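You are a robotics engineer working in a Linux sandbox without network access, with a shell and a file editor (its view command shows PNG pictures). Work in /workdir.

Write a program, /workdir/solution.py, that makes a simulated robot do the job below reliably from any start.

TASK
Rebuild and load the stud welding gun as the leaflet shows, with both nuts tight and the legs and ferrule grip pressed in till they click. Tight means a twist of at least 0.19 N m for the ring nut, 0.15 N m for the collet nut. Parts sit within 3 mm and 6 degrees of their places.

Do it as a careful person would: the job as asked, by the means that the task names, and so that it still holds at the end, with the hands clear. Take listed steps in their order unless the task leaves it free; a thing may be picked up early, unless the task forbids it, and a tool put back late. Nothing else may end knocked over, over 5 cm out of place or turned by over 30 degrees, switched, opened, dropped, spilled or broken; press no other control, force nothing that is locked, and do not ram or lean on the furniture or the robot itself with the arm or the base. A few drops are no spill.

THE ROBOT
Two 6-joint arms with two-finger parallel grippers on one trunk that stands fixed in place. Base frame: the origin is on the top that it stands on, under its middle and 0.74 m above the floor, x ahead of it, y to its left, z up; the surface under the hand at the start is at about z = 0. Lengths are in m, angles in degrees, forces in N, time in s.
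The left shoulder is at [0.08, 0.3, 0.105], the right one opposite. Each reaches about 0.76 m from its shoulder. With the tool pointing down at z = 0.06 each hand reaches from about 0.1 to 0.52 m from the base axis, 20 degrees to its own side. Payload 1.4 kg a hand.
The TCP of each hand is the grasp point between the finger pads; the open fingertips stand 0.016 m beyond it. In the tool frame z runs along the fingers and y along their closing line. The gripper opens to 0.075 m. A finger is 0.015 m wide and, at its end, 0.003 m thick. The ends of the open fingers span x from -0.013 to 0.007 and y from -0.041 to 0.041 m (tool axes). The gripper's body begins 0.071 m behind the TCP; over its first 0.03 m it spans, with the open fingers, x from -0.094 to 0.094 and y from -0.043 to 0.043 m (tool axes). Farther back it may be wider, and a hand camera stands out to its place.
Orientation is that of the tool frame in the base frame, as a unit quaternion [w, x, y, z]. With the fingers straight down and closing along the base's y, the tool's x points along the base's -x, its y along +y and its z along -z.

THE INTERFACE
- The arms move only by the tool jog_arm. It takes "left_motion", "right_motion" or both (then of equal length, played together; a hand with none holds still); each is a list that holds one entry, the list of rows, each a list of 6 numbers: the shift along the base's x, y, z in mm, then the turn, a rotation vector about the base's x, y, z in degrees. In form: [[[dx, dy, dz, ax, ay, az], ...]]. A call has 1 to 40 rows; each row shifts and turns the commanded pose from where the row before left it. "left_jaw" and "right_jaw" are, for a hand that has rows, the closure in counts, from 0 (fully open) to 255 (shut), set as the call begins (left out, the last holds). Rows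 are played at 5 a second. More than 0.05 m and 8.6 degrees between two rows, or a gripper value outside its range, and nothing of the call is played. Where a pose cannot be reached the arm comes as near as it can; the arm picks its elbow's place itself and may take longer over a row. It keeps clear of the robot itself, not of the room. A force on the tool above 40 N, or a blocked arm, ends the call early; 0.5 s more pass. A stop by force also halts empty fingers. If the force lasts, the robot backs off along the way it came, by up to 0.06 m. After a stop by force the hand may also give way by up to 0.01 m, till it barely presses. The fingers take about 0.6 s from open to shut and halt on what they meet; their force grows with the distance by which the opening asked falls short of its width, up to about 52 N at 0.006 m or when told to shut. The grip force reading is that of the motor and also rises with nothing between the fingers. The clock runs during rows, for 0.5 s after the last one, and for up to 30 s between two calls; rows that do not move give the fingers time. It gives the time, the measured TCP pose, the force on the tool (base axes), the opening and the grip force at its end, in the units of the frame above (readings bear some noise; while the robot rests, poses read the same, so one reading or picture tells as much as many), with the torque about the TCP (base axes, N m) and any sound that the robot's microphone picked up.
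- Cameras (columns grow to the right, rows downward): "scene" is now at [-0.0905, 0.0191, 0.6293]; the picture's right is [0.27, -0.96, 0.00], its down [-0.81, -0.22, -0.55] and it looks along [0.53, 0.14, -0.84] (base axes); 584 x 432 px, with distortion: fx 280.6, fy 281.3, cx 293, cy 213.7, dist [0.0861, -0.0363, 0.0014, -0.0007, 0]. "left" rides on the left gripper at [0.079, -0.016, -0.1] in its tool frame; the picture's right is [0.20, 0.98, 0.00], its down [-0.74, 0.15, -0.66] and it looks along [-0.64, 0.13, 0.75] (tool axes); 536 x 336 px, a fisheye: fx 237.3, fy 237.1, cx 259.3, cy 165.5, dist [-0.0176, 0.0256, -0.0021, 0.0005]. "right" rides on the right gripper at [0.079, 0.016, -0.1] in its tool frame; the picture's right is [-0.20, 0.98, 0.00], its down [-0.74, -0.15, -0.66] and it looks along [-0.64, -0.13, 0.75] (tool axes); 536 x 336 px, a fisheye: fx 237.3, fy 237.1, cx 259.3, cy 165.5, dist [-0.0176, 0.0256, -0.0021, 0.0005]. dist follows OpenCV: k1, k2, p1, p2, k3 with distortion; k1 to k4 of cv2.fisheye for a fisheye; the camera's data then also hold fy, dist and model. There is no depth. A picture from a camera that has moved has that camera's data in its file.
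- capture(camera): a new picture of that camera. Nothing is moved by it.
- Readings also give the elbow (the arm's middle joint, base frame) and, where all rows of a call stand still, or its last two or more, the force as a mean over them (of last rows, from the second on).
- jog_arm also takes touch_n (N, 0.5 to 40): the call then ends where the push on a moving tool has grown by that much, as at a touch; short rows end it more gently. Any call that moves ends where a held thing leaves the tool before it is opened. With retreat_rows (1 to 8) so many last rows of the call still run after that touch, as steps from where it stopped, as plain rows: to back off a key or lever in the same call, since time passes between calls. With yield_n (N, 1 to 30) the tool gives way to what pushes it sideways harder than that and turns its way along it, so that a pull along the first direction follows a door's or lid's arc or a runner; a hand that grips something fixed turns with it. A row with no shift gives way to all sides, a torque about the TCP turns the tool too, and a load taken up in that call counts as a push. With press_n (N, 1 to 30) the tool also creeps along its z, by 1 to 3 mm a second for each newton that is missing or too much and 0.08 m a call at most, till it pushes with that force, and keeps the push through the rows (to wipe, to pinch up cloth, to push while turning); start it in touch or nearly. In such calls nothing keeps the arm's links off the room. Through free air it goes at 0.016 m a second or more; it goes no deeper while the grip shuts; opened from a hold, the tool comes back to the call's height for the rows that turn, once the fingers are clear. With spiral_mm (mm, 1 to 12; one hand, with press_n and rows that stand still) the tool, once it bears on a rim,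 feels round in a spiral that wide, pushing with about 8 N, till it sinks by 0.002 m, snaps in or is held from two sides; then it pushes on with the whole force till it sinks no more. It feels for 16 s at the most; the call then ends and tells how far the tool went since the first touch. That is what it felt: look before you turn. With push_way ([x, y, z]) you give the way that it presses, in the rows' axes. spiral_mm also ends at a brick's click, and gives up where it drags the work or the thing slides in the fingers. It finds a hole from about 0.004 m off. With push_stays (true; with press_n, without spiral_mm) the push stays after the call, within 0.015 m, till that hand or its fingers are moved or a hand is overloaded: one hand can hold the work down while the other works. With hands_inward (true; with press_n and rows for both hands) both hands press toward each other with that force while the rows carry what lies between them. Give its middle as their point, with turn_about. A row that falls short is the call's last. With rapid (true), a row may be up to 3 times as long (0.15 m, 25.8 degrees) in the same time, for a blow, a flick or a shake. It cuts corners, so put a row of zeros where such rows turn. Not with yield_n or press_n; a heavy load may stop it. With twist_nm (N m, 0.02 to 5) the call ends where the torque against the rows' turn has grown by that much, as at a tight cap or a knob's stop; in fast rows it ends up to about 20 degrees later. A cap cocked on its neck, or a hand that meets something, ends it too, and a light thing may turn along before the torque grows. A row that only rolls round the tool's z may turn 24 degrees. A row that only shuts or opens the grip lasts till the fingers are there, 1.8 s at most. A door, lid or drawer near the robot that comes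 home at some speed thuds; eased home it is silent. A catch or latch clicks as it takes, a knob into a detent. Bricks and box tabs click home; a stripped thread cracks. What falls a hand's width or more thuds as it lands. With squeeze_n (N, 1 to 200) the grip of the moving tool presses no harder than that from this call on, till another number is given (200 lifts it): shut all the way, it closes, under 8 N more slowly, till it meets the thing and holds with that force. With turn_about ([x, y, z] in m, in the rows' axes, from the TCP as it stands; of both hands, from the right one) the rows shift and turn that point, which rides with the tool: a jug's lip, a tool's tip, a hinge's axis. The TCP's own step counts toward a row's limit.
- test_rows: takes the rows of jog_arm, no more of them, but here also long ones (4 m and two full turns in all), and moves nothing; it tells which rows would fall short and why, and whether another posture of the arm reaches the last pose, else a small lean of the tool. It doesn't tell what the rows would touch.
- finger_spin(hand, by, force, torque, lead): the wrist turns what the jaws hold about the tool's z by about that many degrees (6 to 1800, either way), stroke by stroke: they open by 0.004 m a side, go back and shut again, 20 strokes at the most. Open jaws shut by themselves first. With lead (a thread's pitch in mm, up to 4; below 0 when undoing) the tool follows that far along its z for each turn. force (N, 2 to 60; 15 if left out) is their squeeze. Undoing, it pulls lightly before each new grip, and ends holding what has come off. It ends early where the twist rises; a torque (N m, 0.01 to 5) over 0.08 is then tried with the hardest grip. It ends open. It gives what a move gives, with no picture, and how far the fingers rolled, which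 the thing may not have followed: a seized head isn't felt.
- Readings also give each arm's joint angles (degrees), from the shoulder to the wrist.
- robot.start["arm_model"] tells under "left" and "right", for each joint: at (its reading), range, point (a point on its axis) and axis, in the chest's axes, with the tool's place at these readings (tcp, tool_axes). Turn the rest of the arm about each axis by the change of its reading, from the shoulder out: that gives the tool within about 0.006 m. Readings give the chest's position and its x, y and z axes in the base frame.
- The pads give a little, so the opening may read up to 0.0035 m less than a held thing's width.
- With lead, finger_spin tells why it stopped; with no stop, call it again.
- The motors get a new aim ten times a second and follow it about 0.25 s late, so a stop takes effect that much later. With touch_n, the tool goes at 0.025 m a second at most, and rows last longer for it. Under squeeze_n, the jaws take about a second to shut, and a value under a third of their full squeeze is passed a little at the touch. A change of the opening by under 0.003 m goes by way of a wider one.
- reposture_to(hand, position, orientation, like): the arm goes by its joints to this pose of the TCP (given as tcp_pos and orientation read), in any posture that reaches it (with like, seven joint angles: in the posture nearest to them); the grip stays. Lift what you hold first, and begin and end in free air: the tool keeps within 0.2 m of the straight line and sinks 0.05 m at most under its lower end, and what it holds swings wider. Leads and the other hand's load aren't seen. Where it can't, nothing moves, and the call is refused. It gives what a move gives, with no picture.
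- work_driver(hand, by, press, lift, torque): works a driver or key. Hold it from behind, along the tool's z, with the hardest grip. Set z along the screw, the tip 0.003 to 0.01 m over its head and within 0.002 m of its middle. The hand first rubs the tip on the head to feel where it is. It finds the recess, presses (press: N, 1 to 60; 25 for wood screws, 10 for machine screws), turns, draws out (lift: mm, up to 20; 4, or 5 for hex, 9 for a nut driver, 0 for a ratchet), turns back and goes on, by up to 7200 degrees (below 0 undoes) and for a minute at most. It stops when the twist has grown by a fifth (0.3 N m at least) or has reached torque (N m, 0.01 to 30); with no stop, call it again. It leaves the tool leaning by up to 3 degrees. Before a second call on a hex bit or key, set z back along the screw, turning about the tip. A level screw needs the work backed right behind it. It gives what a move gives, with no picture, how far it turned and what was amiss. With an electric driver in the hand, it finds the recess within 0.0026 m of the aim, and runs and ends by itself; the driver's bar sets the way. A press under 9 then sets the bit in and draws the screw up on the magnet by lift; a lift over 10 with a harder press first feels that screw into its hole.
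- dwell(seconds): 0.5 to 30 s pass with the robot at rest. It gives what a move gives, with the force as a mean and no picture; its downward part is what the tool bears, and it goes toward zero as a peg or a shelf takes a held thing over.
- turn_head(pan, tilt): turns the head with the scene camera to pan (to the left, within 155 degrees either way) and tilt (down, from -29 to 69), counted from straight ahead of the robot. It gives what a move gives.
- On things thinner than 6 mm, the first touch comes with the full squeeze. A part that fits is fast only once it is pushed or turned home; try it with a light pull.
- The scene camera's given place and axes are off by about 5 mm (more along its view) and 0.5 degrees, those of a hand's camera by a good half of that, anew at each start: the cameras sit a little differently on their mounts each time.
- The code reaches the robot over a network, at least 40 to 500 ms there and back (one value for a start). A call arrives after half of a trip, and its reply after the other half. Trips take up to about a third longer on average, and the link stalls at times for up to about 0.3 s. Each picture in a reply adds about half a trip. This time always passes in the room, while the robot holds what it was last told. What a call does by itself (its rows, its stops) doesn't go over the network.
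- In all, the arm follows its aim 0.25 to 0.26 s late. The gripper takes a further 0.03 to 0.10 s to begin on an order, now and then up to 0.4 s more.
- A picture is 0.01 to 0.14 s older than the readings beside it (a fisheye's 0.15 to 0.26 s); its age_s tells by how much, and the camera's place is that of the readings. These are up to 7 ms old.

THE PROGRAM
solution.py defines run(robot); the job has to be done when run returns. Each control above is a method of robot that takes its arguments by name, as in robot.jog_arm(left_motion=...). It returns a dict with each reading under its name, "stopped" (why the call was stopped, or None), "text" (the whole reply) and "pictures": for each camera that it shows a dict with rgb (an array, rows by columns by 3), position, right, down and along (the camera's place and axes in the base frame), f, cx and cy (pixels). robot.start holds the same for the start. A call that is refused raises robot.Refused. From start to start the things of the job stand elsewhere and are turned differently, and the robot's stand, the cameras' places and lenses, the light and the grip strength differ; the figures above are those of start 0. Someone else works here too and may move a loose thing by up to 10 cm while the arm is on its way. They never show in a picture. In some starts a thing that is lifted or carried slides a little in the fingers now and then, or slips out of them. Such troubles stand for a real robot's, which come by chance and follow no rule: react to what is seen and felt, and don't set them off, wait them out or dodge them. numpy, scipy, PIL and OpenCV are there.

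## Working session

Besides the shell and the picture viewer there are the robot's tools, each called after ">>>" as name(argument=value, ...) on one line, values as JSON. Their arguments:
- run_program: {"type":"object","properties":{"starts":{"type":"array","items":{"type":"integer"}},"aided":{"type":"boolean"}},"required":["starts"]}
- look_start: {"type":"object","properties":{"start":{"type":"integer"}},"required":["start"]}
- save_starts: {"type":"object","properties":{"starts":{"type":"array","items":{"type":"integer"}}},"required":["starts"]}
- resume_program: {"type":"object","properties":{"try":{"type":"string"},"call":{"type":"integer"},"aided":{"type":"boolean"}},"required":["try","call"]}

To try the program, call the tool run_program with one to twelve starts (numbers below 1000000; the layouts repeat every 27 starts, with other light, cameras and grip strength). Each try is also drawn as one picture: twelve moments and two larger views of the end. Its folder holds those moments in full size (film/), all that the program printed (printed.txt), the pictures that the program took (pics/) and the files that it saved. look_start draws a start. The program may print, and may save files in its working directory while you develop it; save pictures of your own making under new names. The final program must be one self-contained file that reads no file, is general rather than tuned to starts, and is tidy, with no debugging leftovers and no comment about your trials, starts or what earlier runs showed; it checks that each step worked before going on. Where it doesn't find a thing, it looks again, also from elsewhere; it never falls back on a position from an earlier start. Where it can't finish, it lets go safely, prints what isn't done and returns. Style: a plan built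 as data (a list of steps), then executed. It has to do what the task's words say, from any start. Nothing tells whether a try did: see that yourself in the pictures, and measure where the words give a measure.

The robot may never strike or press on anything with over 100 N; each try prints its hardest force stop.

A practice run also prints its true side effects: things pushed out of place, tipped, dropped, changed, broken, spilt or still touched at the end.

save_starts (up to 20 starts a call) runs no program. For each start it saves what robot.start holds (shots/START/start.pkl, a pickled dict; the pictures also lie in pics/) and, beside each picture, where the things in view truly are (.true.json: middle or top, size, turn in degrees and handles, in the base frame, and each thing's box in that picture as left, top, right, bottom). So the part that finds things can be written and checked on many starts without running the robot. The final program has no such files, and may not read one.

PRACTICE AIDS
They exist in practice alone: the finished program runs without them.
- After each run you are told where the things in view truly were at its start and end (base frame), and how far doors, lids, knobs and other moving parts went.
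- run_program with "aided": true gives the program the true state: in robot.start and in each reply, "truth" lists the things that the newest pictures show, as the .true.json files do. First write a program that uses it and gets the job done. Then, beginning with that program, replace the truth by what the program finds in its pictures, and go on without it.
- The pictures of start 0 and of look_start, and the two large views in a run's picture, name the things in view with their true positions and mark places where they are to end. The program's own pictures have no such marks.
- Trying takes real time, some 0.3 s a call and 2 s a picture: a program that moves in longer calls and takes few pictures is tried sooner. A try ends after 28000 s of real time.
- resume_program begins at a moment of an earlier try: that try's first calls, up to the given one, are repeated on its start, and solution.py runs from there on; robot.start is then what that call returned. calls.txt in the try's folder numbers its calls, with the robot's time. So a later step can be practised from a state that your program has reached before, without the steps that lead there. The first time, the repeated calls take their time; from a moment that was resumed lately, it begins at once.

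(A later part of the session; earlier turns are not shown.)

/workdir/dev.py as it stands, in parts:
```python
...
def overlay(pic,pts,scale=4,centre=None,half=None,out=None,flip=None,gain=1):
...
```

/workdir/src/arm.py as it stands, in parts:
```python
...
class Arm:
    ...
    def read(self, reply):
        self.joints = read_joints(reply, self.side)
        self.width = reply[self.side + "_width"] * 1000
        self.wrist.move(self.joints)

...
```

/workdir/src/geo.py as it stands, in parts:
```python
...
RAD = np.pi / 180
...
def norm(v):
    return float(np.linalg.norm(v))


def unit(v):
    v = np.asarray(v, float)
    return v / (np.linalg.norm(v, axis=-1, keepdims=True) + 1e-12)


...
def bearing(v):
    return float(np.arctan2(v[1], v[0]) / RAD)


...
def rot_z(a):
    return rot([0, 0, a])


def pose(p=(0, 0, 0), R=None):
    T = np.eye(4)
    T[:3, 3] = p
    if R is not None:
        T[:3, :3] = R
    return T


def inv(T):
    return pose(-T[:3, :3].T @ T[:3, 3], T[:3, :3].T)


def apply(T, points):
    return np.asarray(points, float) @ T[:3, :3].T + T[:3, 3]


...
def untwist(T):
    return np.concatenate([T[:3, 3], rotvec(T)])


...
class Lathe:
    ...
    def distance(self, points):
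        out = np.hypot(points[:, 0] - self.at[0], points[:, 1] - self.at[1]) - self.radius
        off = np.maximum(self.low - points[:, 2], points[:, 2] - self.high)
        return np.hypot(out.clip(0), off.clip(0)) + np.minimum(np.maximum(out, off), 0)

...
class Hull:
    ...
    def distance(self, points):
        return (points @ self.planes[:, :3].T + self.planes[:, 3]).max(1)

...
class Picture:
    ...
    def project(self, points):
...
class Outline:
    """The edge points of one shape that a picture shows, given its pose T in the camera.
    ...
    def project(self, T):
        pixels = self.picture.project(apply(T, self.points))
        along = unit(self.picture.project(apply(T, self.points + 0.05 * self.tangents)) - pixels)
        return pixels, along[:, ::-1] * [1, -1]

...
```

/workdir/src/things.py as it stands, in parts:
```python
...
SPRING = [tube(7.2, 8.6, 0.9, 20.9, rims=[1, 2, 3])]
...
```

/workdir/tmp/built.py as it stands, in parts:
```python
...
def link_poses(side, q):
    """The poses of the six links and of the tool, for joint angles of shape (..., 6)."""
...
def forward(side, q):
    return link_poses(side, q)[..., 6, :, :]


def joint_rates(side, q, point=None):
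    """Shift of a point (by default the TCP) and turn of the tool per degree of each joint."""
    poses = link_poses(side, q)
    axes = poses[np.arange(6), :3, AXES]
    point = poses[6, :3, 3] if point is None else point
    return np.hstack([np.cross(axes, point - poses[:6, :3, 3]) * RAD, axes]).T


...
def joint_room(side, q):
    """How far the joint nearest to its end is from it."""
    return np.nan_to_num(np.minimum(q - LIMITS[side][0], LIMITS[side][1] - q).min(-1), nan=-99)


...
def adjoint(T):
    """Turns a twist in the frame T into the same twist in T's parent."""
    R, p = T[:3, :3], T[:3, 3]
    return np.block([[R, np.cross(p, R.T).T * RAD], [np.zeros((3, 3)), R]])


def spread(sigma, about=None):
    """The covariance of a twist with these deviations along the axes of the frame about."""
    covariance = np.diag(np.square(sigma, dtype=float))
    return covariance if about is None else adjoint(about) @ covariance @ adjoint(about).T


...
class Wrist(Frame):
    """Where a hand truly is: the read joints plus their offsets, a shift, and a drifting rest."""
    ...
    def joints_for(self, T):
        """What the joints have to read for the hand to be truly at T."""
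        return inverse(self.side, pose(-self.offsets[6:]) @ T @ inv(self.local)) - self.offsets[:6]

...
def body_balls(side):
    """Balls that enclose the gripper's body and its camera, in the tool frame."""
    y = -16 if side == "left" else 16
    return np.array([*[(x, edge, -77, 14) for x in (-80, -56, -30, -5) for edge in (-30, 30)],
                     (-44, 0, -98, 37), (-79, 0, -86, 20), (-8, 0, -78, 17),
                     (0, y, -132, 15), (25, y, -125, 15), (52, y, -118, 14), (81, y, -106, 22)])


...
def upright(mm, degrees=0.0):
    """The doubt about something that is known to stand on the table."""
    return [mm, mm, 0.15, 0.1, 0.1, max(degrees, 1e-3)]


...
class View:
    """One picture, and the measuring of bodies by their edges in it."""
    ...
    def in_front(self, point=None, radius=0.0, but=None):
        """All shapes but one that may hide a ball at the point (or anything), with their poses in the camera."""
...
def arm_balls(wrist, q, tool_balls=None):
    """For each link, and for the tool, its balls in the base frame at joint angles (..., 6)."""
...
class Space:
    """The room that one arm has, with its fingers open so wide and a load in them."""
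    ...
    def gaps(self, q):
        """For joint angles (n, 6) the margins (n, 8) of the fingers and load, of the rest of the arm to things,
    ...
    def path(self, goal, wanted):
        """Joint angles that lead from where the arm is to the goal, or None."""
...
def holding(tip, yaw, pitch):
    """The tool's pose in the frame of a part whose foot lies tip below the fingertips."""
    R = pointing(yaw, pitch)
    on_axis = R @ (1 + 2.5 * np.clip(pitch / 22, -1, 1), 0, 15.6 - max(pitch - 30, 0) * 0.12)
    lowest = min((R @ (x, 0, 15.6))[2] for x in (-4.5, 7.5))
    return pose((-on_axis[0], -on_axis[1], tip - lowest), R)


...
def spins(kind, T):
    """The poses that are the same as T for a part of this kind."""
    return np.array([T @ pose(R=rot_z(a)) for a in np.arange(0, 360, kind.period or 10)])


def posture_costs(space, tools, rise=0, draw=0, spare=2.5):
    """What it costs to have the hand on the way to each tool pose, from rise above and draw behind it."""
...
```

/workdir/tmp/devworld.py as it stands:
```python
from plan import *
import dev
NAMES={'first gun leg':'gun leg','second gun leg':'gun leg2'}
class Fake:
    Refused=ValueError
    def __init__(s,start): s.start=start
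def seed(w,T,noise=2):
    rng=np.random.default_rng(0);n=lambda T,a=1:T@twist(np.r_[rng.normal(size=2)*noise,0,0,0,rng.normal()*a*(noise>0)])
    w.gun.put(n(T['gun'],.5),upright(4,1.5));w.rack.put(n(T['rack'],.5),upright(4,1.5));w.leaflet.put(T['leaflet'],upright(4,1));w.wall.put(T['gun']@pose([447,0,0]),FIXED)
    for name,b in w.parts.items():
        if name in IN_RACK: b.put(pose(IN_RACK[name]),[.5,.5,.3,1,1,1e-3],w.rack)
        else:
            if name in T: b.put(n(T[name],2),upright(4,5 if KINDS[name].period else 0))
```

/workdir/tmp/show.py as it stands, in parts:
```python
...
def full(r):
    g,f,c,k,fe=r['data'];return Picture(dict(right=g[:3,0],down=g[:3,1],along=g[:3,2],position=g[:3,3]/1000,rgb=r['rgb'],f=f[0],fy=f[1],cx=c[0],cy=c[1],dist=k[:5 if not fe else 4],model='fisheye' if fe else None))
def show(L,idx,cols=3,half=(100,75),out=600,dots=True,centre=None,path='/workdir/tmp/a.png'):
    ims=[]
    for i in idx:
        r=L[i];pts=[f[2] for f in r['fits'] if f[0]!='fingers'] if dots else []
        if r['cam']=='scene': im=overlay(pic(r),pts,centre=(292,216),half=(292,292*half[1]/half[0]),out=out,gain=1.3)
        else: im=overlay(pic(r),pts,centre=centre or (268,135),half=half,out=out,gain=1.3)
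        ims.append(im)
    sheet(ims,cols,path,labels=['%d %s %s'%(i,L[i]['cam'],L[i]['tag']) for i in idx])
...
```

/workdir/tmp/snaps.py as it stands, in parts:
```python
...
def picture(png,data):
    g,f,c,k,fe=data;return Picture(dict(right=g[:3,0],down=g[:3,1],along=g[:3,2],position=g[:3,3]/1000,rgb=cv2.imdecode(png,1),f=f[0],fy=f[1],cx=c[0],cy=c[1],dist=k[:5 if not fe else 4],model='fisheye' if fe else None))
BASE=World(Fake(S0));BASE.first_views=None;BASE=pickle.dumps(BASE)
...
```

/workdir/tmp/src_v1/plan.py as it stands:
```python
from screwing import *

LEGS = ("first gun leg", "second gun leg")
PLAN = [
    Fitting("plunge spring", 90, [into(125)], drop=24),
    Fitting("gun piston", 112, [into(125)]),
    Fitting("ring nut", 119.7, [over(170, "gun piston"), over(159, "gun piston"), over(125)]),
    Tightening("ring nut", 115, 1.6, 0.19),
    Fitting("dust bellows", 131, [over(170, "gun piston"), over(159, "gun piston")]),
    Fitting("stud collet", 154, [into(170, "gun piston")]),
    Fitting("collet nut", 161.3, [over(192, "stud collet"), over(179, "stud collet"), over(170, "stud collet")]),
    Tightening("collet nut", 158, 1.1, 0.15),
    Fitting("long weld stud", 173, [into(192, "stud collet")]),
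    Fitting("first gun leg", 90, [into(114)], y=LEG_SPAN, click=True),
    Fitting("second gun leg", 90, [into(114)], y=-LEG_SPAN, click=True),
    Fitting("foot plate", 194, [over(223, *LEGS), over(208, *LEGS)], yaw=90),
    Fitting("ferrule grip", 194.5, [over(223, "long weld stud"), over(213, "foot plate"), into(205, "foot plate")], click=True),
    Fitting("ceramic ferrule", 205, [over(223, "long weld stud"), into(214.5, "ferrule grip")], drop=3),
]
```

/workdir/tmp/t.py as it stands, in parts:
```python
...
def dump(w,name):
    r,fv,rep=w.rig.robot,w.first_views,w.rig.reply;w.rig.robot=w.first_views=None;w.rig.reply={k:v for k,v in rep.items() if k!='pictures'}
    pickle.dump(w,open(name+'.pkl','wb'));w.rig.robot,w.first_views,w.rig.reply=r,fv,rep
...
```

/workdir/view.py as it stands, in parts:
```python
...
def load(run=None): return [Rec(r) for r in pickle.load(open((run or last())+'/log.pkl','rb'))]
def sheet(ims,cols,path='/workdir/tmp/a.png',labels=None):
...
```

View /workdir/tmp/a.png

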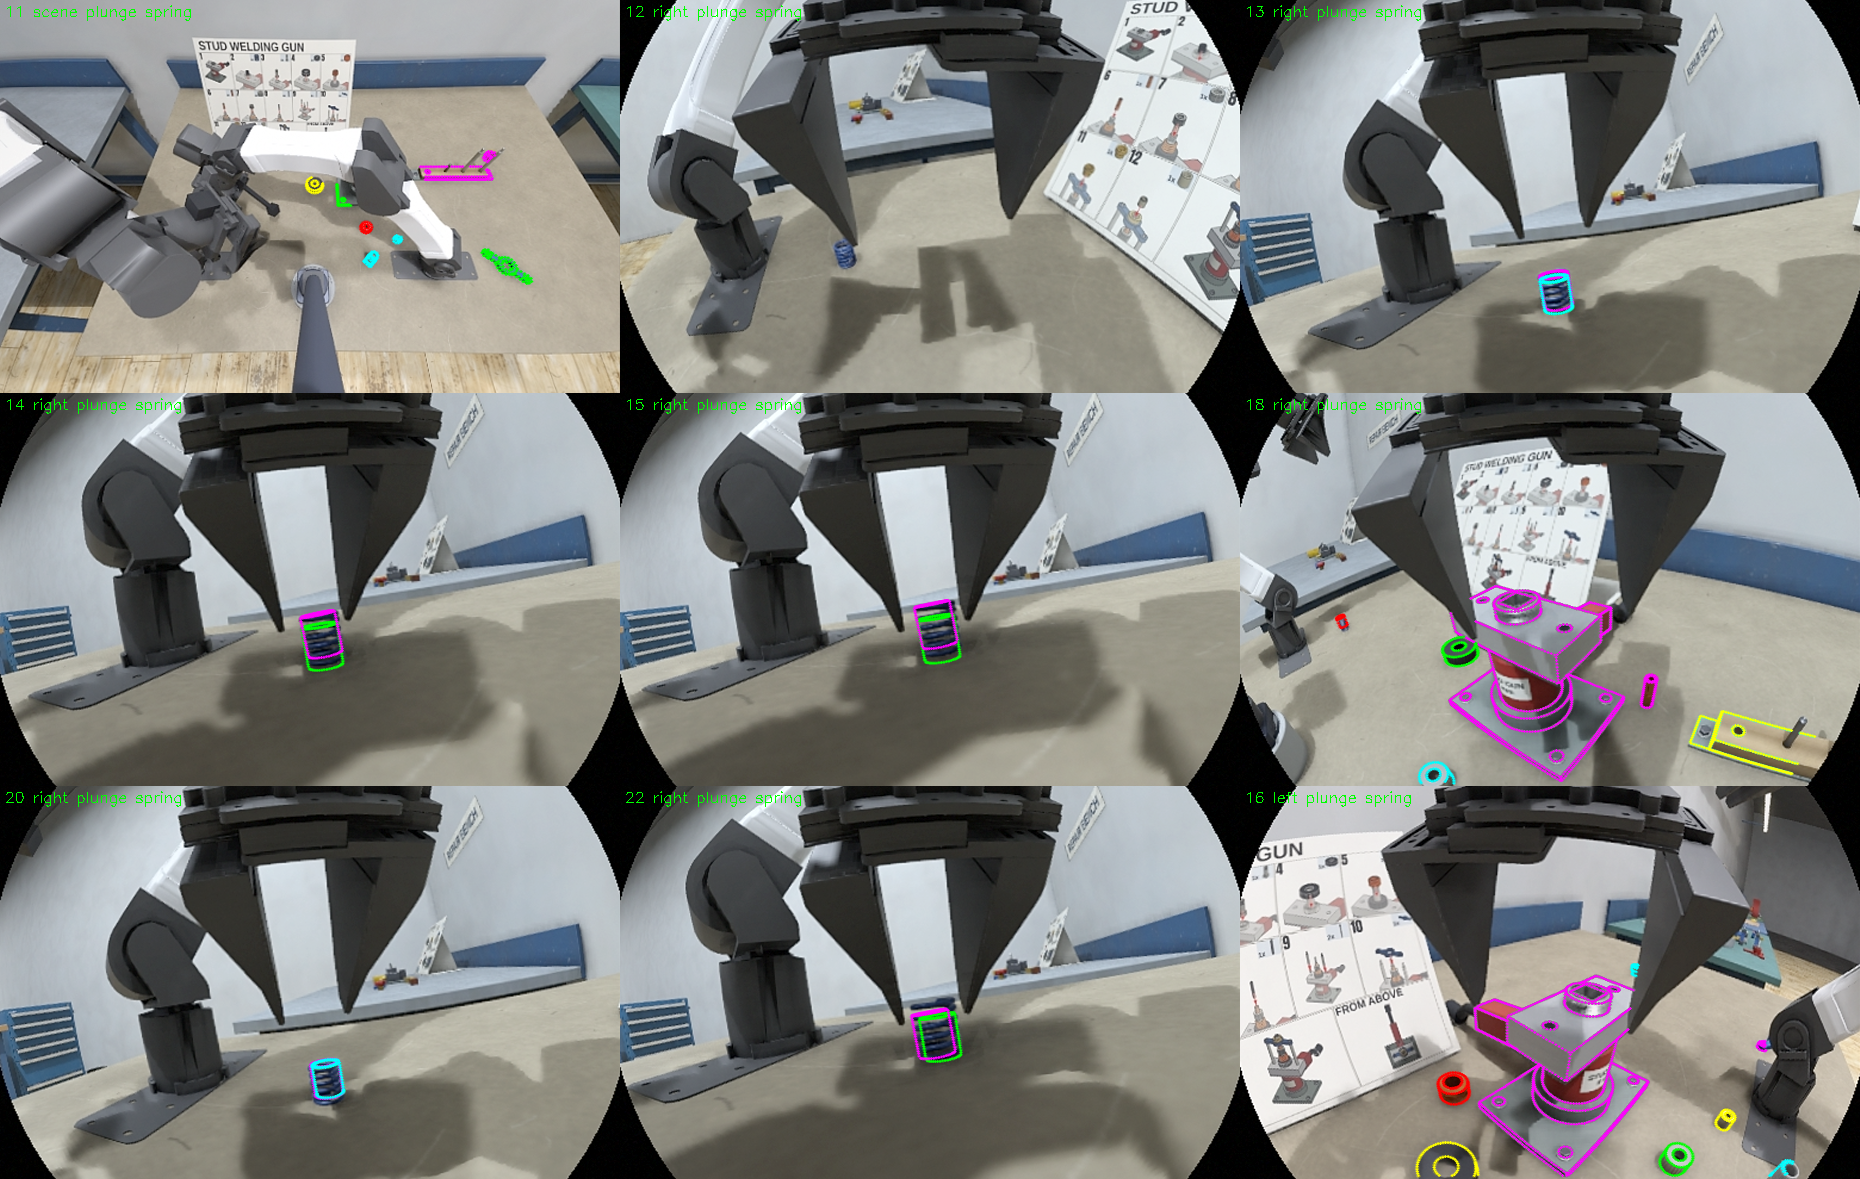

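```bash
cd /workdir && cat > tmp/q.py <<'E'
import sys;sys.path.insert(0,'/workdir/tmp')
import show
from dev import *
from things import *
L=load('/workdir/runs/035_start124');ims=[]
for i in (12,13,14,15,20,21,22):
    r=L[i];p=show.full(r);C=r['camT'];B=r['poses'].get('plunge spring')
    if B is None: continue
    T=inv(C)@B;Tt=inv(C)@pose([182,265,0])
    print(i,'q',r['joints']['right'].round(),'cam',C[:3,3].round(),'believed',B[:3,3].round(),'range',norm(T[:3,3]).__round__(),'true range if cam right',round(norm(Tt[:3,3])))
    o=Outline(p,SPRING,T);o2=Outline(p,SPRING,Tt)
    ims.append(overlay(p,[o.project(T)[0],o2.project(Tt)[0]],out=400,gain=2,centre=o.project(T)[0].mean(0),half=45))
sheet(ims,4,'/workdir/tmp/a.png')
E
./py tmp/q.py
```

```text
13 q [ 69.  39. -15. -65.  30.  31.] cam [226. 125.  67.] believed [181. 286.   0.] range 180 true range if cam right 161
14 q [ 72.  46. -20. -68.  29.  28.] cam [213. 152.  37.] believed [181. 286.   0.] range 143 true range if cam right 123
15 q [ 72.  47. -21. -68.  29.  28.] cam [214. 155.  33.] believed [183. 285.   0.] range 138 true range if cam right 119
20 q [ 70.  39. -16. -64.  30.  30.] cam [223. 126.  69.] believed [184. 293.   0.] range 185 true range if cam right 160
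21 q [ 72.  48. -23. -65.  28.  28.] cam [215. 157.  38.] believed [184. 293.   0.] range 145 true range if cam right 119
22 q [ 72.  49. -24. -67.  28.  28.] cam [214. 165.  34.] believed [184. 294.   0.] range 137 true range if cam right 111
```

View /workdir/tmp/a.png

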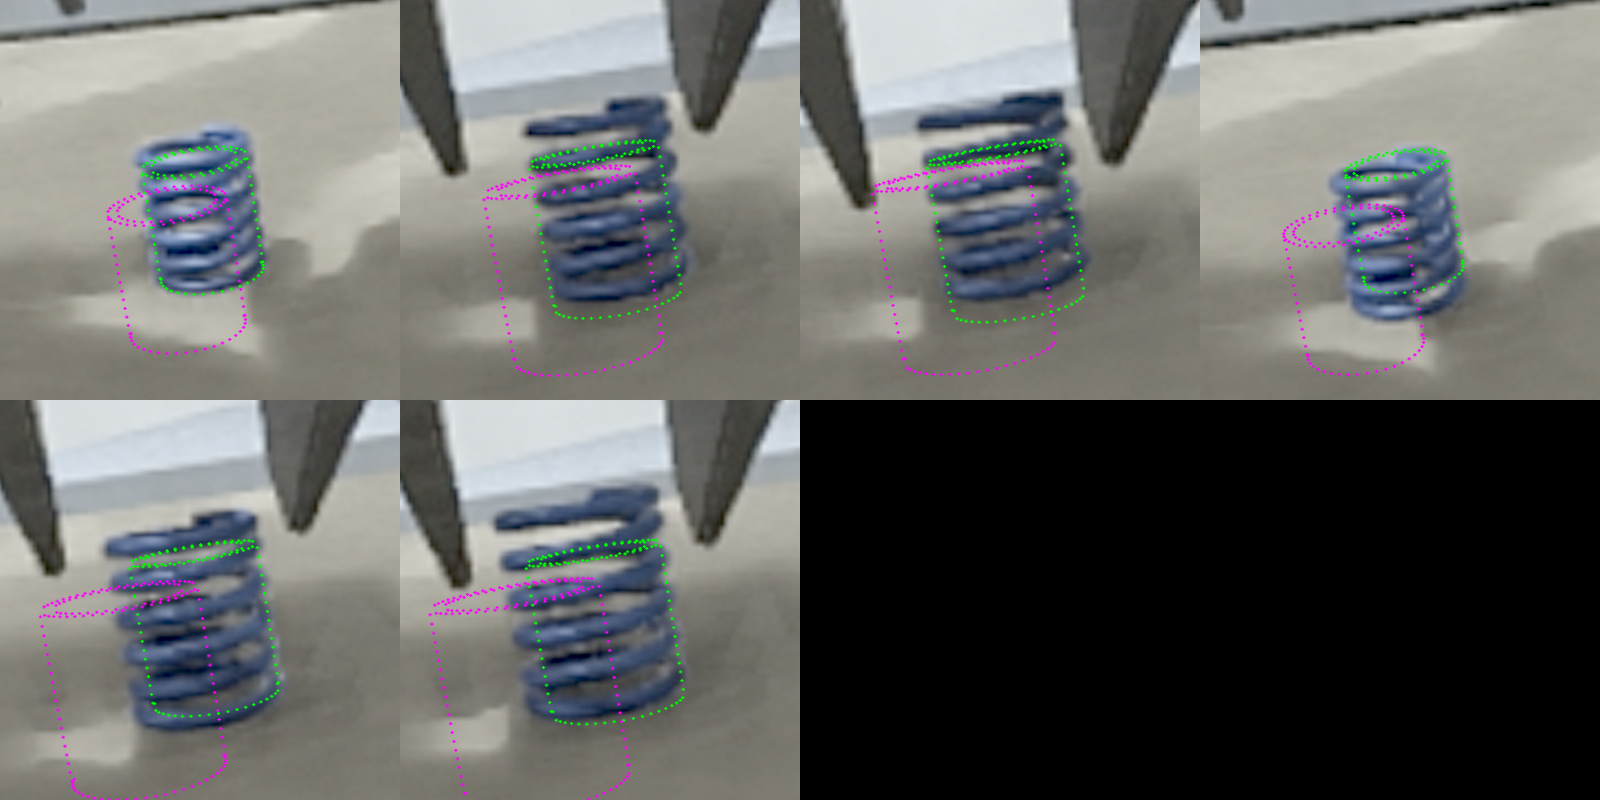

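```bash
cd /workdir && cat > tmp/sag.py <<'E'
import sys;sys.path.insert(0,'/workdir/tmp')
from dev import *
from things import *
from scipy.optimize import least_squares
import os
Ls=pickle.load(open('/workdir/tmp/layouts.pkl','rb'))
if not os.path.exists('tmp/sagdata.pkl'):
  D={}
  for d in sorted(glob.glob('runs/03[2345]_*')):
    if not os.path.exists(d+'/log.pkl'): continue
    L=pickle.load(open(d+'/log.pkl','rb'));lay=Ls[int(d.split('start')[1])%27]
    for r in L:
        if r['cam']=='scene' or 'mount' not in r: continue
        best={}
        for f in r['fits']:
            if f[1]>best.get(f[0],(0,0))[1]: best[f[0]]=f
        for n,f in best.items():
            if n=='gun body' and f[1]>.6 and len(f[2])>150 and norm(f[4][:3,3])<420: D.setdefault((d,r['cam']),[]).append(('gun',r['joints'][r['cam']],r['mount'],f[4],lay['gun']))
            t=[t for t in r['truth'] or [] if t['name']==n]
            if t and f[1]>.55 and r['parents'].get(n,1) is None and t[0]['foot_top_z'][0]<.002 and n not in('gun body','plunge spring'):
                D.setdefault((d,r['cam']),[]).append(('part',r['joints'][r['cam']],r['mount'],f[4],pose([t[0]['centre'][0]*1000,t[0]['centre'][1]*1000,0])))
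  pickle.dump(D,open('tmp/sagdata.pkl','wb'))
D=pickle.load(open('tmp/sagdata.pkl','rb'))
def feats(side,q):
    P=link_poses(side,q);ax=P[np.arange(6),:3,AXES];o=P[:6,:3,3]
    ms=[(1,apply(P[1],(0,0,132)),1.3),(2,apply(P[2],(120,0,55)),1.1),(3,apply(P[3],(20,0,-50)),.45),(4,P[4,:3,3],.4),(5,apply(P[5],(0,0,-70)),.9)]
    return np.array([sum(np.cross(c-o[j],[0,0,-9.81*m])@ax[j]/1000 for k,c,m in ms if k>=j) for j in range(6)])
rows=[]
for (d,side),obs in D.items():
    R=[];
    for kind,q,M,F,B in obs:
        W=forward(side,q);C=W@obs[-1][2];J=np.hstack([joint_rates(side,q,C[:3,3]),np.eye(6,3)]);J=np.kron(np.eye(2),C[:3,:3].T)@J
        tau=feats(side,q);A=np.hstack([J,np.eye(6)]);G=np.hstack([J[:,1:5]*tau[1:5],J[:,1:5]*np.tanh(tau[1:5]/.1)])
        if kind=='gun':
            T=inv(C)@B@inv(F);e=untwist(T);at=pose(apply(F,(0,0,110)));H=adjoint(inv(at));Wt=np.diag([1/1.,1/1.,1/1.5,1/.4,1/.4,1/.4])@H;R.append((Wt@A,Wt@G,Wt@e,kind,q))
        else:
            X=apply(F,(0,0,10));Y=apply(inv(C)@B,(0,0,10));u=unit(X);b=np.linalg.svd(u[None])[2][1:]
            H=b@np.hstack([np.eye(3),-np.cross(X,np.eye(3)).T*RAD]);s=1.2+norm(X)/300
            if norm(b@(Y-X))<.3*norm(X): R.append((H@A/s,H@G/s,b@(Y-X)/s,kind,q))
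    rows.append(R)
prior=np.diag(1/np.r_[Wrist.OFFSETS,[1.5]*3,[.3]*3])
def solve(use,per=0):
    wts=[np.ones(len(R)) for R in rows]
    for it in range(6):
        N=np.eye(8)*1e-6;b=np.zeros(8);keep=[]
        for R,w in zip(rows,wts):
            A=np.vstack([r[0]*x for r,x in zip(R,w)]+[prior]);G=np.vstack([r[1]*x for r,x in zip(R,w)]+[np.zeros((15,8))])*use;e=np.concatenate([r[2]*x for r,x in zip(R,w)]+[np.zeros(15)])
            Pi=np.linalg.pinv(A);Gp=G-A@(Pi@G);ep=e-A@(Pi@e);N+=Gp.T@Gp;b+=Gp.T@ep;keep.append((Pi,G,e))
        g=np.linalg.solve(N,b);res={'gun':[],'part':[]};xs=[]
        for k,(R,(Pi,G,e)) in enumerate(zip(rows,keep)):
            x=Pi@(e-G@g);xs.append(x);rr=[r[2]-r[0]@x-r[1]@(g*use) for r in R];wts[k]=np.array([1/np.sqrt(1+(v@v)/len(v)/2) for v in rr])
            for r,v in zip(R,rr): res[r[3]].append(np.sqrt(v@v/len(v)))
    print(use.astype(int),g.round(2),np.sqrt(np.diag(np.linalg.inv(N))).clip(0,9).round(2),{k:np.percentile(v,[50,90,98]).round(2).tolist() for k,v in res.items()});return np.array(xs)
print(len(rows),sum(map(len,rows)),'tau',feats('right',np.array([72,47,-21,-68,29,28.])),feats('right',np.array([30,0,0,-90,0,0.])))
for use in ([0]*8,[1]*4+[0]*4,[1]*8): xs=solve(np.array(use,float));print(xs.mean(0)[:9],xs.std(0)[:9])
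E
./py tmp/sag.py
```

```text
50 1977 tau [ 0.   13.49  6.86  1.21 -0.22 -0.  ] [ 0.    7.28  7.28  1.78 -0.    0.  ]
[0 0 0 0 0 0 0 0] [0. 0. 0. 0. 0. 0. 0. 0.] [9. 9. 9. 9. 9. 9. 9. 9.] {'gun': [0.59, 1.09, 1.53], 'part': [0.58, 1.51, 2.51]}
[ 0.02  0.24 -0.15  0.05 -0.19  0.18 -2.3   0.2  -0.96] [0.56 0.42 0.41 1.85 1.43 2.39 8.21 2.61 2.  ]
[1 1 1 1 0 0 0 0] [0.05 0.1  0.24 0.69 0.   0.   0.   0.  ] [0.   0.01 0.03 0.08 9.   9.   9.   9.  ] {'gun': [0.58, 1.01, 1.38], 'part': [0.56, 1.25, 2.0]}
[ 0.03 -0.32 -0.38 -0.19 -0.19  0.17 -1.89  0.31 -0.16] [0.55 0.31 0.42 1.88 1.4  2.36 8.29 2.64 1.97]
[1 1 1 1 1 1 1 1] [ 0.04  0.1   0.25  0.19  0.18 -0.7   0.16  0.18] [0.   0.02 0.03 0.12 0.03 0.2  0.03 0.03] {'gun': [0.57, 0.99, 1.36], 'part': [0.57, 1.27, 1.99]}
[ 0.02 -0.32 -0.   -0.14 -0.18  0.18 -2.13  0.28 -0.72] [0.56 0.32 0.37 1.87 1.39 2.37 8.35 2.58 1.69]
```

```bash
cd /workdir && cat > tmp/firsts.py <<'E'
import sys;sys.path.insert(0,'/workdir/tmp')
from dev import *
from plan import *
out=[]
for d in sorted(glob.glob('runs/03[2345]_*')):
    try: L=pickle.load(open(d+'/log.pkl','rb'))
    except Exception: continue
    seen=set()
    for i,r in enumerate(L):
        n=r['tag']
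        if r['cam']=='scene' or n not in KINDS or r['parents'].get(n,1) is not None: continue
        X=apply(inv(r['wrists'][r['cam']]),r['poses'][n][:3,3])
        if abs(X[1])<8 and norm(X)<110 and r['width'][r['cam']]<KINDS[n].width+14:
            r=dict(r);r['run']=d[5:];r['i']=i;r['X']=X;out.append(r)
pickle.dump(out,open('tmp/firsts.pkl','wb'));print(len(out))
E
./py tmp/firsts.py; cat > tmp/f2.py <<'E'
from snaps import *
R=pickle.load(open('/workdir/tmp/firsts.pkl','rb'))
def view_of(r):
    w=pickle.loads(BASE);w.table_colours={}
    for k,a in w.arms.items():
        a.joints=a.wrist.joints=r['joints'][k];a.width=r['width'][k];a.wrist.local=np.eye(4);a.wrist.local=inv(a.wrist.pose)@r['wrists'][k]
    if r['cam']!='scene': w.cameras[r['cam']].local=r['mount']
    else: w.head.local=r['camT']
    for b in w.bodies:
        if b.name in r['poses']: b.local=r['poses'][b.name];b.found=True
    return w,View(w,r['cam'],picture(r['jpg'],r['data']))
if __name__=='__main__':
  S={};rng=np.random.default_rng(0);last=None
  for r in R:
    n=r['tag'];key=(r['run'],n)
    if key==last and not('124' in r['run'] and r['i'] in(20,23,26)): continue
    last=key;w,v=view_of(r);b=w.parts[n];T=inv(v.camera.pose)@b.pose;at=inv(b.pose)@r['wrists'][r['cam']];cov=v.in_front(b.position,b.radius+60,b)
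    base=spread(upright(4,4*bool(b.kind.period)))
    f=[v.fit(b.shape,T,base+spread(Wrist.DRIFT*k,at),cov,b.tint) for k in (1.3,5)]
    if None in f: continue
    d=(inv(r['wrists'][r['cam']])@v.camera.pose)[:3,:3]@(f[1].pose[:3,3]-f[0].pose[:3,3])
    g=[v.fit(b.shape,T@pose(rot_z(a)@[65,0,0]),base+spread(Wrist.DRIFT*1.3,at),cov,b.tint) for a in rng.uniform(0,360,2)]
    S.setdefault(n,[]).append((f[0].trust,f[0].contrast,f[1].merit-f[0].merit,norm(d),max([x.trust for x in g if x]+[0]),max([x.contrast for x in g if x]+[0])))
    if norm(d)>4 or f[1].merit-f[0].merit>.1: print(r['run'],r['i'],n,'%.2f %.2f -> %.2f %.2f'%(f[0].trust,f[0].contrast,f[1].trust,f[1].contrast),d.round(1))
  for n,s in S.items():
    s=np.array(s);print('%-16s'%n,len(s),'trust',np.percentile(s[:,0],[0,10,50]).round(2),'contr',np.percentile(s[:,1],[0,10,50]).round(2),'shift',np.percentile(s[:,3],[50,90]).round(1),'false t',np.percentile(s[:,4],[50,90,100]).round(2),'c',s[:,5].max().round(2))
E
./py tmp/f2.py
```

```text
455
032_start16 3 plunge spring 0.35 0.11 -> 0.69 0.74 [-14.1  -0.4 -10.2]
032_start20 14 gun piston 0.48 0.08 -> 0.50 0.10 [ 1.   0.6 -4.3]
035_start117 54 stud collet 0.68 0.58 -> 0.78 0.70 [-1.8 -0.4  7.6]
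035_start124 13 plunge spring 0.61 0.49 -> 0.65 0.46 [ 5.   1.5 -8.8]
plunge spring    19 trust [0.35 0.54 0.62] contr [0.11 0.45 0.67] shift [0.7 4.7] false t [0.22 0.36 0.49] c 0.02
gun piston       15 trust [0.44 0.45 0.56] contr [0.08 0.08 0.27] shift [0.7 2.7] false t [0.15 0.25 0.32] c 0.16
ring nut         15 trust [0.65 0.66 0.72] contr [0.19 0.33 0.46] shift [0.2 0.6] false t [0.12 0.22 0.27] c 0.04
dust bellows     15 trust [0.62 0.71 0.77] contr [0.31 0.38 0.51] shift [0.2 1. ] false t [0.16 0.37 0.46] c 0.03
stud collet      15 trust [0.68 0.7  0.76] contr [0.53 0.58 0.71] shift [0.7 2.3] false t [0.17 0.38 0.41] c 0.18
collet nut       15 trust [0.58 0.61 0.68] contr [0.23 0.27 0.42] shift [0.8 1.2] false t [0.14 0.26 0.28] c 0.05
foot plate       14 trust [0.6  0.67 0.73] contr [0.43 0.57 0.69] shift [0.1 0.3] false t [0.16 0.23 0.26] c 0.17
ferrule grip     14 trust [0.62 0.66 0.75] contr [0.3  0.45 0.6 ] shift [0.3 0.8] false t [0.17 0.3  0.33] c 0.31
ceramic ferrule  13 trust [0.46 0.51 0.66] contr [-0.08 -0.    0.  ] shift [2.3 3.4] false t [0.17 0.37 0.42] c 0.03
```

```bash
cd /workdir && cut -c1-330 runs/035_start133/printed.txt | sed -n 1,16p; ./py tmp/show.py 035_start133 | grep -a piston | cut -c1-150 | awk '{print $1,$2,$3,$4,$5}' | head -24 | tr '\n' ';'
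```

```text
 |survey t0 c15 |spring t55 d=113.3 |piston t105/124/124 125:124/124/125 125:125
  !! c110 i35 the gun piston does not go in @ do run enter [280  50 137] true (279,51 z138-198 t6 y132) 125:126/124/124 125:125/124/124 125:124
  !! c170 i51 the gun piston does not go in @ do run enter [280  50 138] true (279,52 z140-198 t2 y131) 125:125/124/124 125:125 SLID [-1  0  0 -1  8  3]/124/125 125:125
  !! c232 i67 the gun piston does not go in @ do run enter [279  49 136] true (279,50 z137-197 t6 y133) 125:124/125/124 125:125/124/124 125:125
  !! c298 i85 the gun piston does not go in @ do run enter [281  49 139] true (280,51 z141-199 t1 y122) 125:126/125/125 125:125/125/125 125:124
  !! c360 i101 the gun piston does not go in @ do run enter [281  49 138] true (282,52 z140-198 t2 y92) d=110.5 |nut t653 d=119.2 |nut t706 335 no 0.05 604 no 0.06 1085 0.57 |bellows t862 d=131.5 |collet t913 d=153.7 |nut t955 d=160.8 |nut t1002 1095 no 0.11 1102 0.71 |stud t1163 d=172.4 |leg t1210 d=89.6c |leg t1266 d=89.5c |pl
  !! c780 i219 the ceramic ferrule has moved @ do fetch take [  -5 -203    0] true (4,-188 z0-16 t0 y-159) [! 787  row 2 (row 2: the arm would meet the robot's body; short by 0.003 m and 0.0 degrees)] [! 789  row 1 (row 1: the arm would meet the robot's body; short by 0.007 m and 0.0 degrees)]
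  !! c792 i221 the left arm was stopped @ take glide must_follow [  -2 -198    0] true (4,-188 z0-16 t0 y-159) [! 799  row 2 (row 2: the arm would meet the robot's body; short by 0.005 m and 1.0 degrees)] [! 803  row 5 (row 5: the arm would meet the robot's body; short by 0.006 m and 0.0 degrees)] [! 805  row 1 (row 1: the arm w
  !! c808 i222 the left arm was stopped @ take glide must_follow [  -1 -197    1] true (4,-188 z0-16 t0 y-159)
  !! c826 i226 no free way for the left arm @ take travel travel [  -1 -197    1] true (4,-188 z0-16 t0 y-159)
  !! c832 i226 no free way for the left arm @ take travel travel [  -1 -197    1] true (4,-188 z0-16 t0 y-159)
  !! c838 i226 no free way for the left arm @ take travel travel [  -1 -197    1] true (4,-188 z0-16 t0 y-159)
  !! c852 i230 no free way for the left arm @ take travel travel [  -1 -197    1] true (4,-188 z0-16 t0 y-159)
  !! c858 i230 no free way for the left arm @ take travel travel [  -1 -197    1] true (4,-188 z0-16 t0 y-159)
Not done: fitting the ceramic ferrule.
real 1151 s cpu 131 s
4 left survey 7 finger:0.77;5 left survey 9 finger:0.72;7 right survey 14 finger:0.75;16 left gun piston 45;17 left gun piston 47;18 left gun piston 49;19 left gun piston 53;20 left gun piston 55;21 right gun piston 56;22 left gun piston 58;23 right gun piston 59;24 left gun piston 65;25 right gun piston 66;26 left gun piston 74;27 right gun piston 75;28 left gun piston 83;29 right gun piston 84;30 left gun piston 88;31 right gun piston 89;32 left gun piston 97;33 right gun piston 98;34 left gun piston 106;35 right gun piston 107;36 left gun piston 115;
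```

```bash
cd /workdir && cat > tmp/q.py <<'E'
from snaps import *
import show
L=load('/workdir/runs/035_start133');ims=[];n='gun piston';print(bearing(Ls[133%27][n][:,0]),Ls[133%27][n][:3,3])
for i in (3,4,5,7,8,16,17,19,20,21):
    r=L[i];p=show.full(r);C=r['camT'];B=r['poses'].get(n)
    if B is None: continue
    T=inv(C)@B;o=Outline(p,PISTON,T)
    print(i,round(bearing(B[:,0])),[round(f[1],2) for f in r['fits'] if f[0]==n],end='; ')
    if len(o)>5: ims.append(overlay(p,[o.project(T)[0][::2]],out=330,gain=1.3,centre=o.project(T)[0].mean(0),half=max(20,np.ptp(o.project(T)[0],axis=0).max()*.7)))
sheet(ims,5,'/workdir/tmp/a.png')
E
./py tmp/q.py
```

```text
167.0 [331. 173.   0.]
4 34 [0.46]; 5 34 [0.47]; 7 34 [0.45]; 8 34 []; 16 28 [0.46, 0.46, 0.46]; 17 28 [0.41, 0.42]; 19 28 [0.41, 0.41]; 20 0 [0.44, 0.43]; 21 2 [0.45, 0.52]; 
```

View /workdir/tmp/a.png

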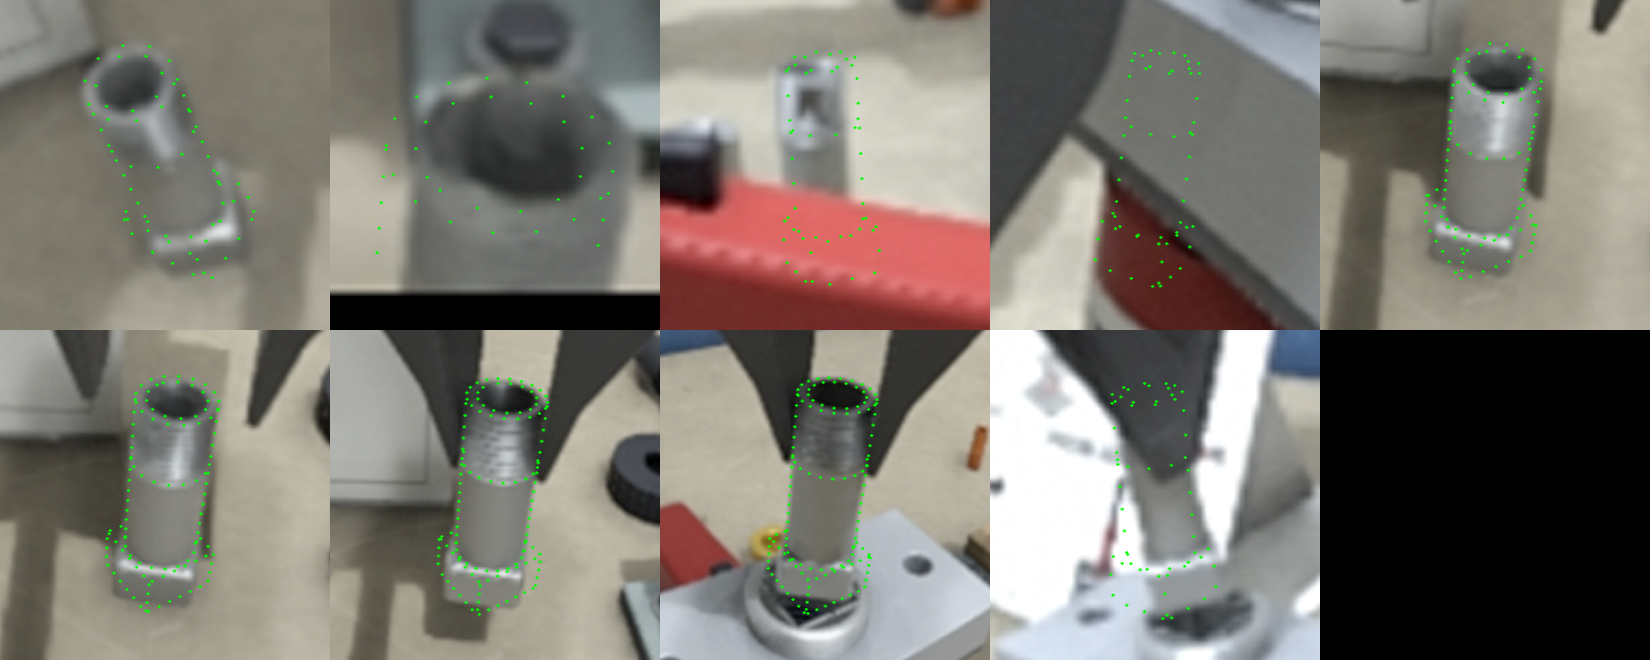

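```bash
cd /workdir && cat > tmp/q.py <<'E'
from snaps import *
w=pickle.load(open('/workdir/runs/035_start133/trouble792.pkl','rb'));p=w.parts['ceramic ferrule'];print(Ls[25]['ceramic ferrule'][:3,3])
a=w.arms['left'];print(a.joints.round(),a.pose[:3,3].round(),Space(w,a,29,ignore=[p]).gaps(a.joints[None]).round())
g=arm_balls(a.wrist,a.joints,body_balls('left'));print([round(float((w.fixtures[4].distance(b[:,:3])-b[:,3]).min())) for b in g]);print(link_poses('left',a.joints)[:,:3,3].round().tolist())
for d in sorted(glob.glob('/workdir/runs/0[23]*')):
    try: t=open(d+'/printed.txt',errors='ignore').read()
    except: continue
    import re
    m=re.findall(r'\[! (\d+) [^\]]*robot\'s body',t)
    if m: print(d[-12:],m)
P=np.array([T[:2,3] for l in Ls.values() for n,T in l.items() if n in KINDS and n not in IN_RACK]);print(P.min(0),P.max(0),np.sort(np.hypot(P[:,0]-60,abs(P[:,1])-300))[:8].round(),np.sort(P[:,0])[:8])
p.local=pose([4,-188,0]);a=w.arms['right'];sp=Space(w,a,25,ignore=[p],alone=True)
for pitch in range(-45,31,15):
    T=spins(p.kind,p.pose)@holding(7.5,0,pitch);q=a.wrist.joints_for(T);ok=joint_room('right',q)>0
    print(pitch,np.flatnonzero(ok)*10,posture_costs(sp,T,8,42,0).min(), sp.gaps(q[ok])[sp.gaps(q[ok])[:,:7].min(1).argmax()].round() if ok.any() else '')
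E
./py tmp/q.py
```

```text
[   4. -188.    0.]
[-91.  22.   7. -65. -18. -27.] [  15. -168.   63.] [[ 45.  16.  74.  69. 190.  25. 507.  50.]]
[181, 71, 36, 47, 47, 71, 16]
[[60.0, 300.0, 105.0], [60.0, 280.0, 105.0], [57.0, 182.0, 350.0], [52.0, -61.0, 284.0], [51.0, -105.0, 225.0], [51.0, -105.0, 225.0], [17.0, -171.0, 69.0]]
s/029_start3 ['465']
035_start133 ['777', '787', '789', '799', '803', '805']
[   4. -553.] [593. 561.] [ 96.  99. 105. 111. 123. 125. 129. 129.] [  4.  60.  68.  76.  76. 101. 114. 114.]
-45 [  0  10  20  30  40  50  60  70  80  90 100 110 120 130 140 150 160 170 180 190 200 210 270 280 290 300 310 320 330 340 350] inf [ 10.  85.   6.  58.  24. 389.  67.  -6.]
-30 [  0  10  20  30  40  50  60  70  80  90 100 110 120 130 140 150 160 170 180 190 200 210 220 290 310 320 330 340 350] 13.896744635298475 [ 17.  26.  36.  46.  14. 305. 175.   7.]
-15 [  0  10  20  30  40  50  60  70  80  90 100 110 120 130 140 150 160 170 180 190 200 210 220 230 240 250 260 270 330 340 350] 16.458229134513978 [  8.  87.  64.  35.  12. 362. 211.   8.]
0 [  0  10  20  30  40  50  60  70  80  90 100 110 120 130 140 150 160 170 180 190 200 210 220 230 240 250 350] 17.305058690861728 [  5.  44.  84.  39.   9. 284. 231.   8.]
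15 [ 10  20  30  40  50  60  70  80  90 100 110 120 130 140 150 160 170 180 190 200 210 220 230] inf [  6.  64.  84.  40.  -5. 326. 204.   8.]
30 [ 30  40  50  60  70  80  90 100 110 120 130 140 150 160 170 180 190 200 210] inf [  7.  46.  54.  34.  -2. 295.   9.   8.]
```

```bash
cd /workdir && grep -a -H -E "not between the fingers|not seen in the fingers|left the tool|leaves the tool|thud|slip" runs/0[123]*/printed.txt | grep -v 035_start124 | sed 's#runs/##; s#/printed.txt##' | cut -c1-260 | head -30; ls runs | wc -l; ls runs/035_start110
```

```text
028_start25:TROUBLE the ring nut is not between the fingers
029_start16:While fitting the plunge spring: the plunge spring is not between the fingers.
029_start16:foot plate t1019 c531 [! 541 stopped in row 9 (right hand): the held thing left the tool]While fitting the foot plate: the right arm was stopped.
029_start3: SLID [-3.   0.3  0.5 -0.3  0.4  0.4] [! 483 stopped in row 11 (left hand): the held thing left the tool]While fitting the foot plate: the left arm was stopped.
032_start16:While fitting the plunge spring: the plunge spring is not between the fingers.
032_start16: [! 19  row 4 (row 4: the arm can't take that pose from this posture; short by 0.014 m and 4.0 deg]While fitting the plunge spring: the plunge spring is not between the fingers.
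032_start16:While fitting the plunge spring: the plunge spring is not between the fingers.
032_start16: [! 71 stopped in row 1 (right hand): the held thing left the tool]While fitting the plunge spring: the plunge spring is not between the fingers.
46
calls.txt
film
film.png
log.pkl
moves.pkl
pics
printed.txt
solution.py
trouble557.pkl
trouble578.pkl
trouble589.pkl
trouble599.pkl
trouble617.pkl
trouble633.pkl
trouble643.pkl
trouble661.pkl
trouble673.pkl
```

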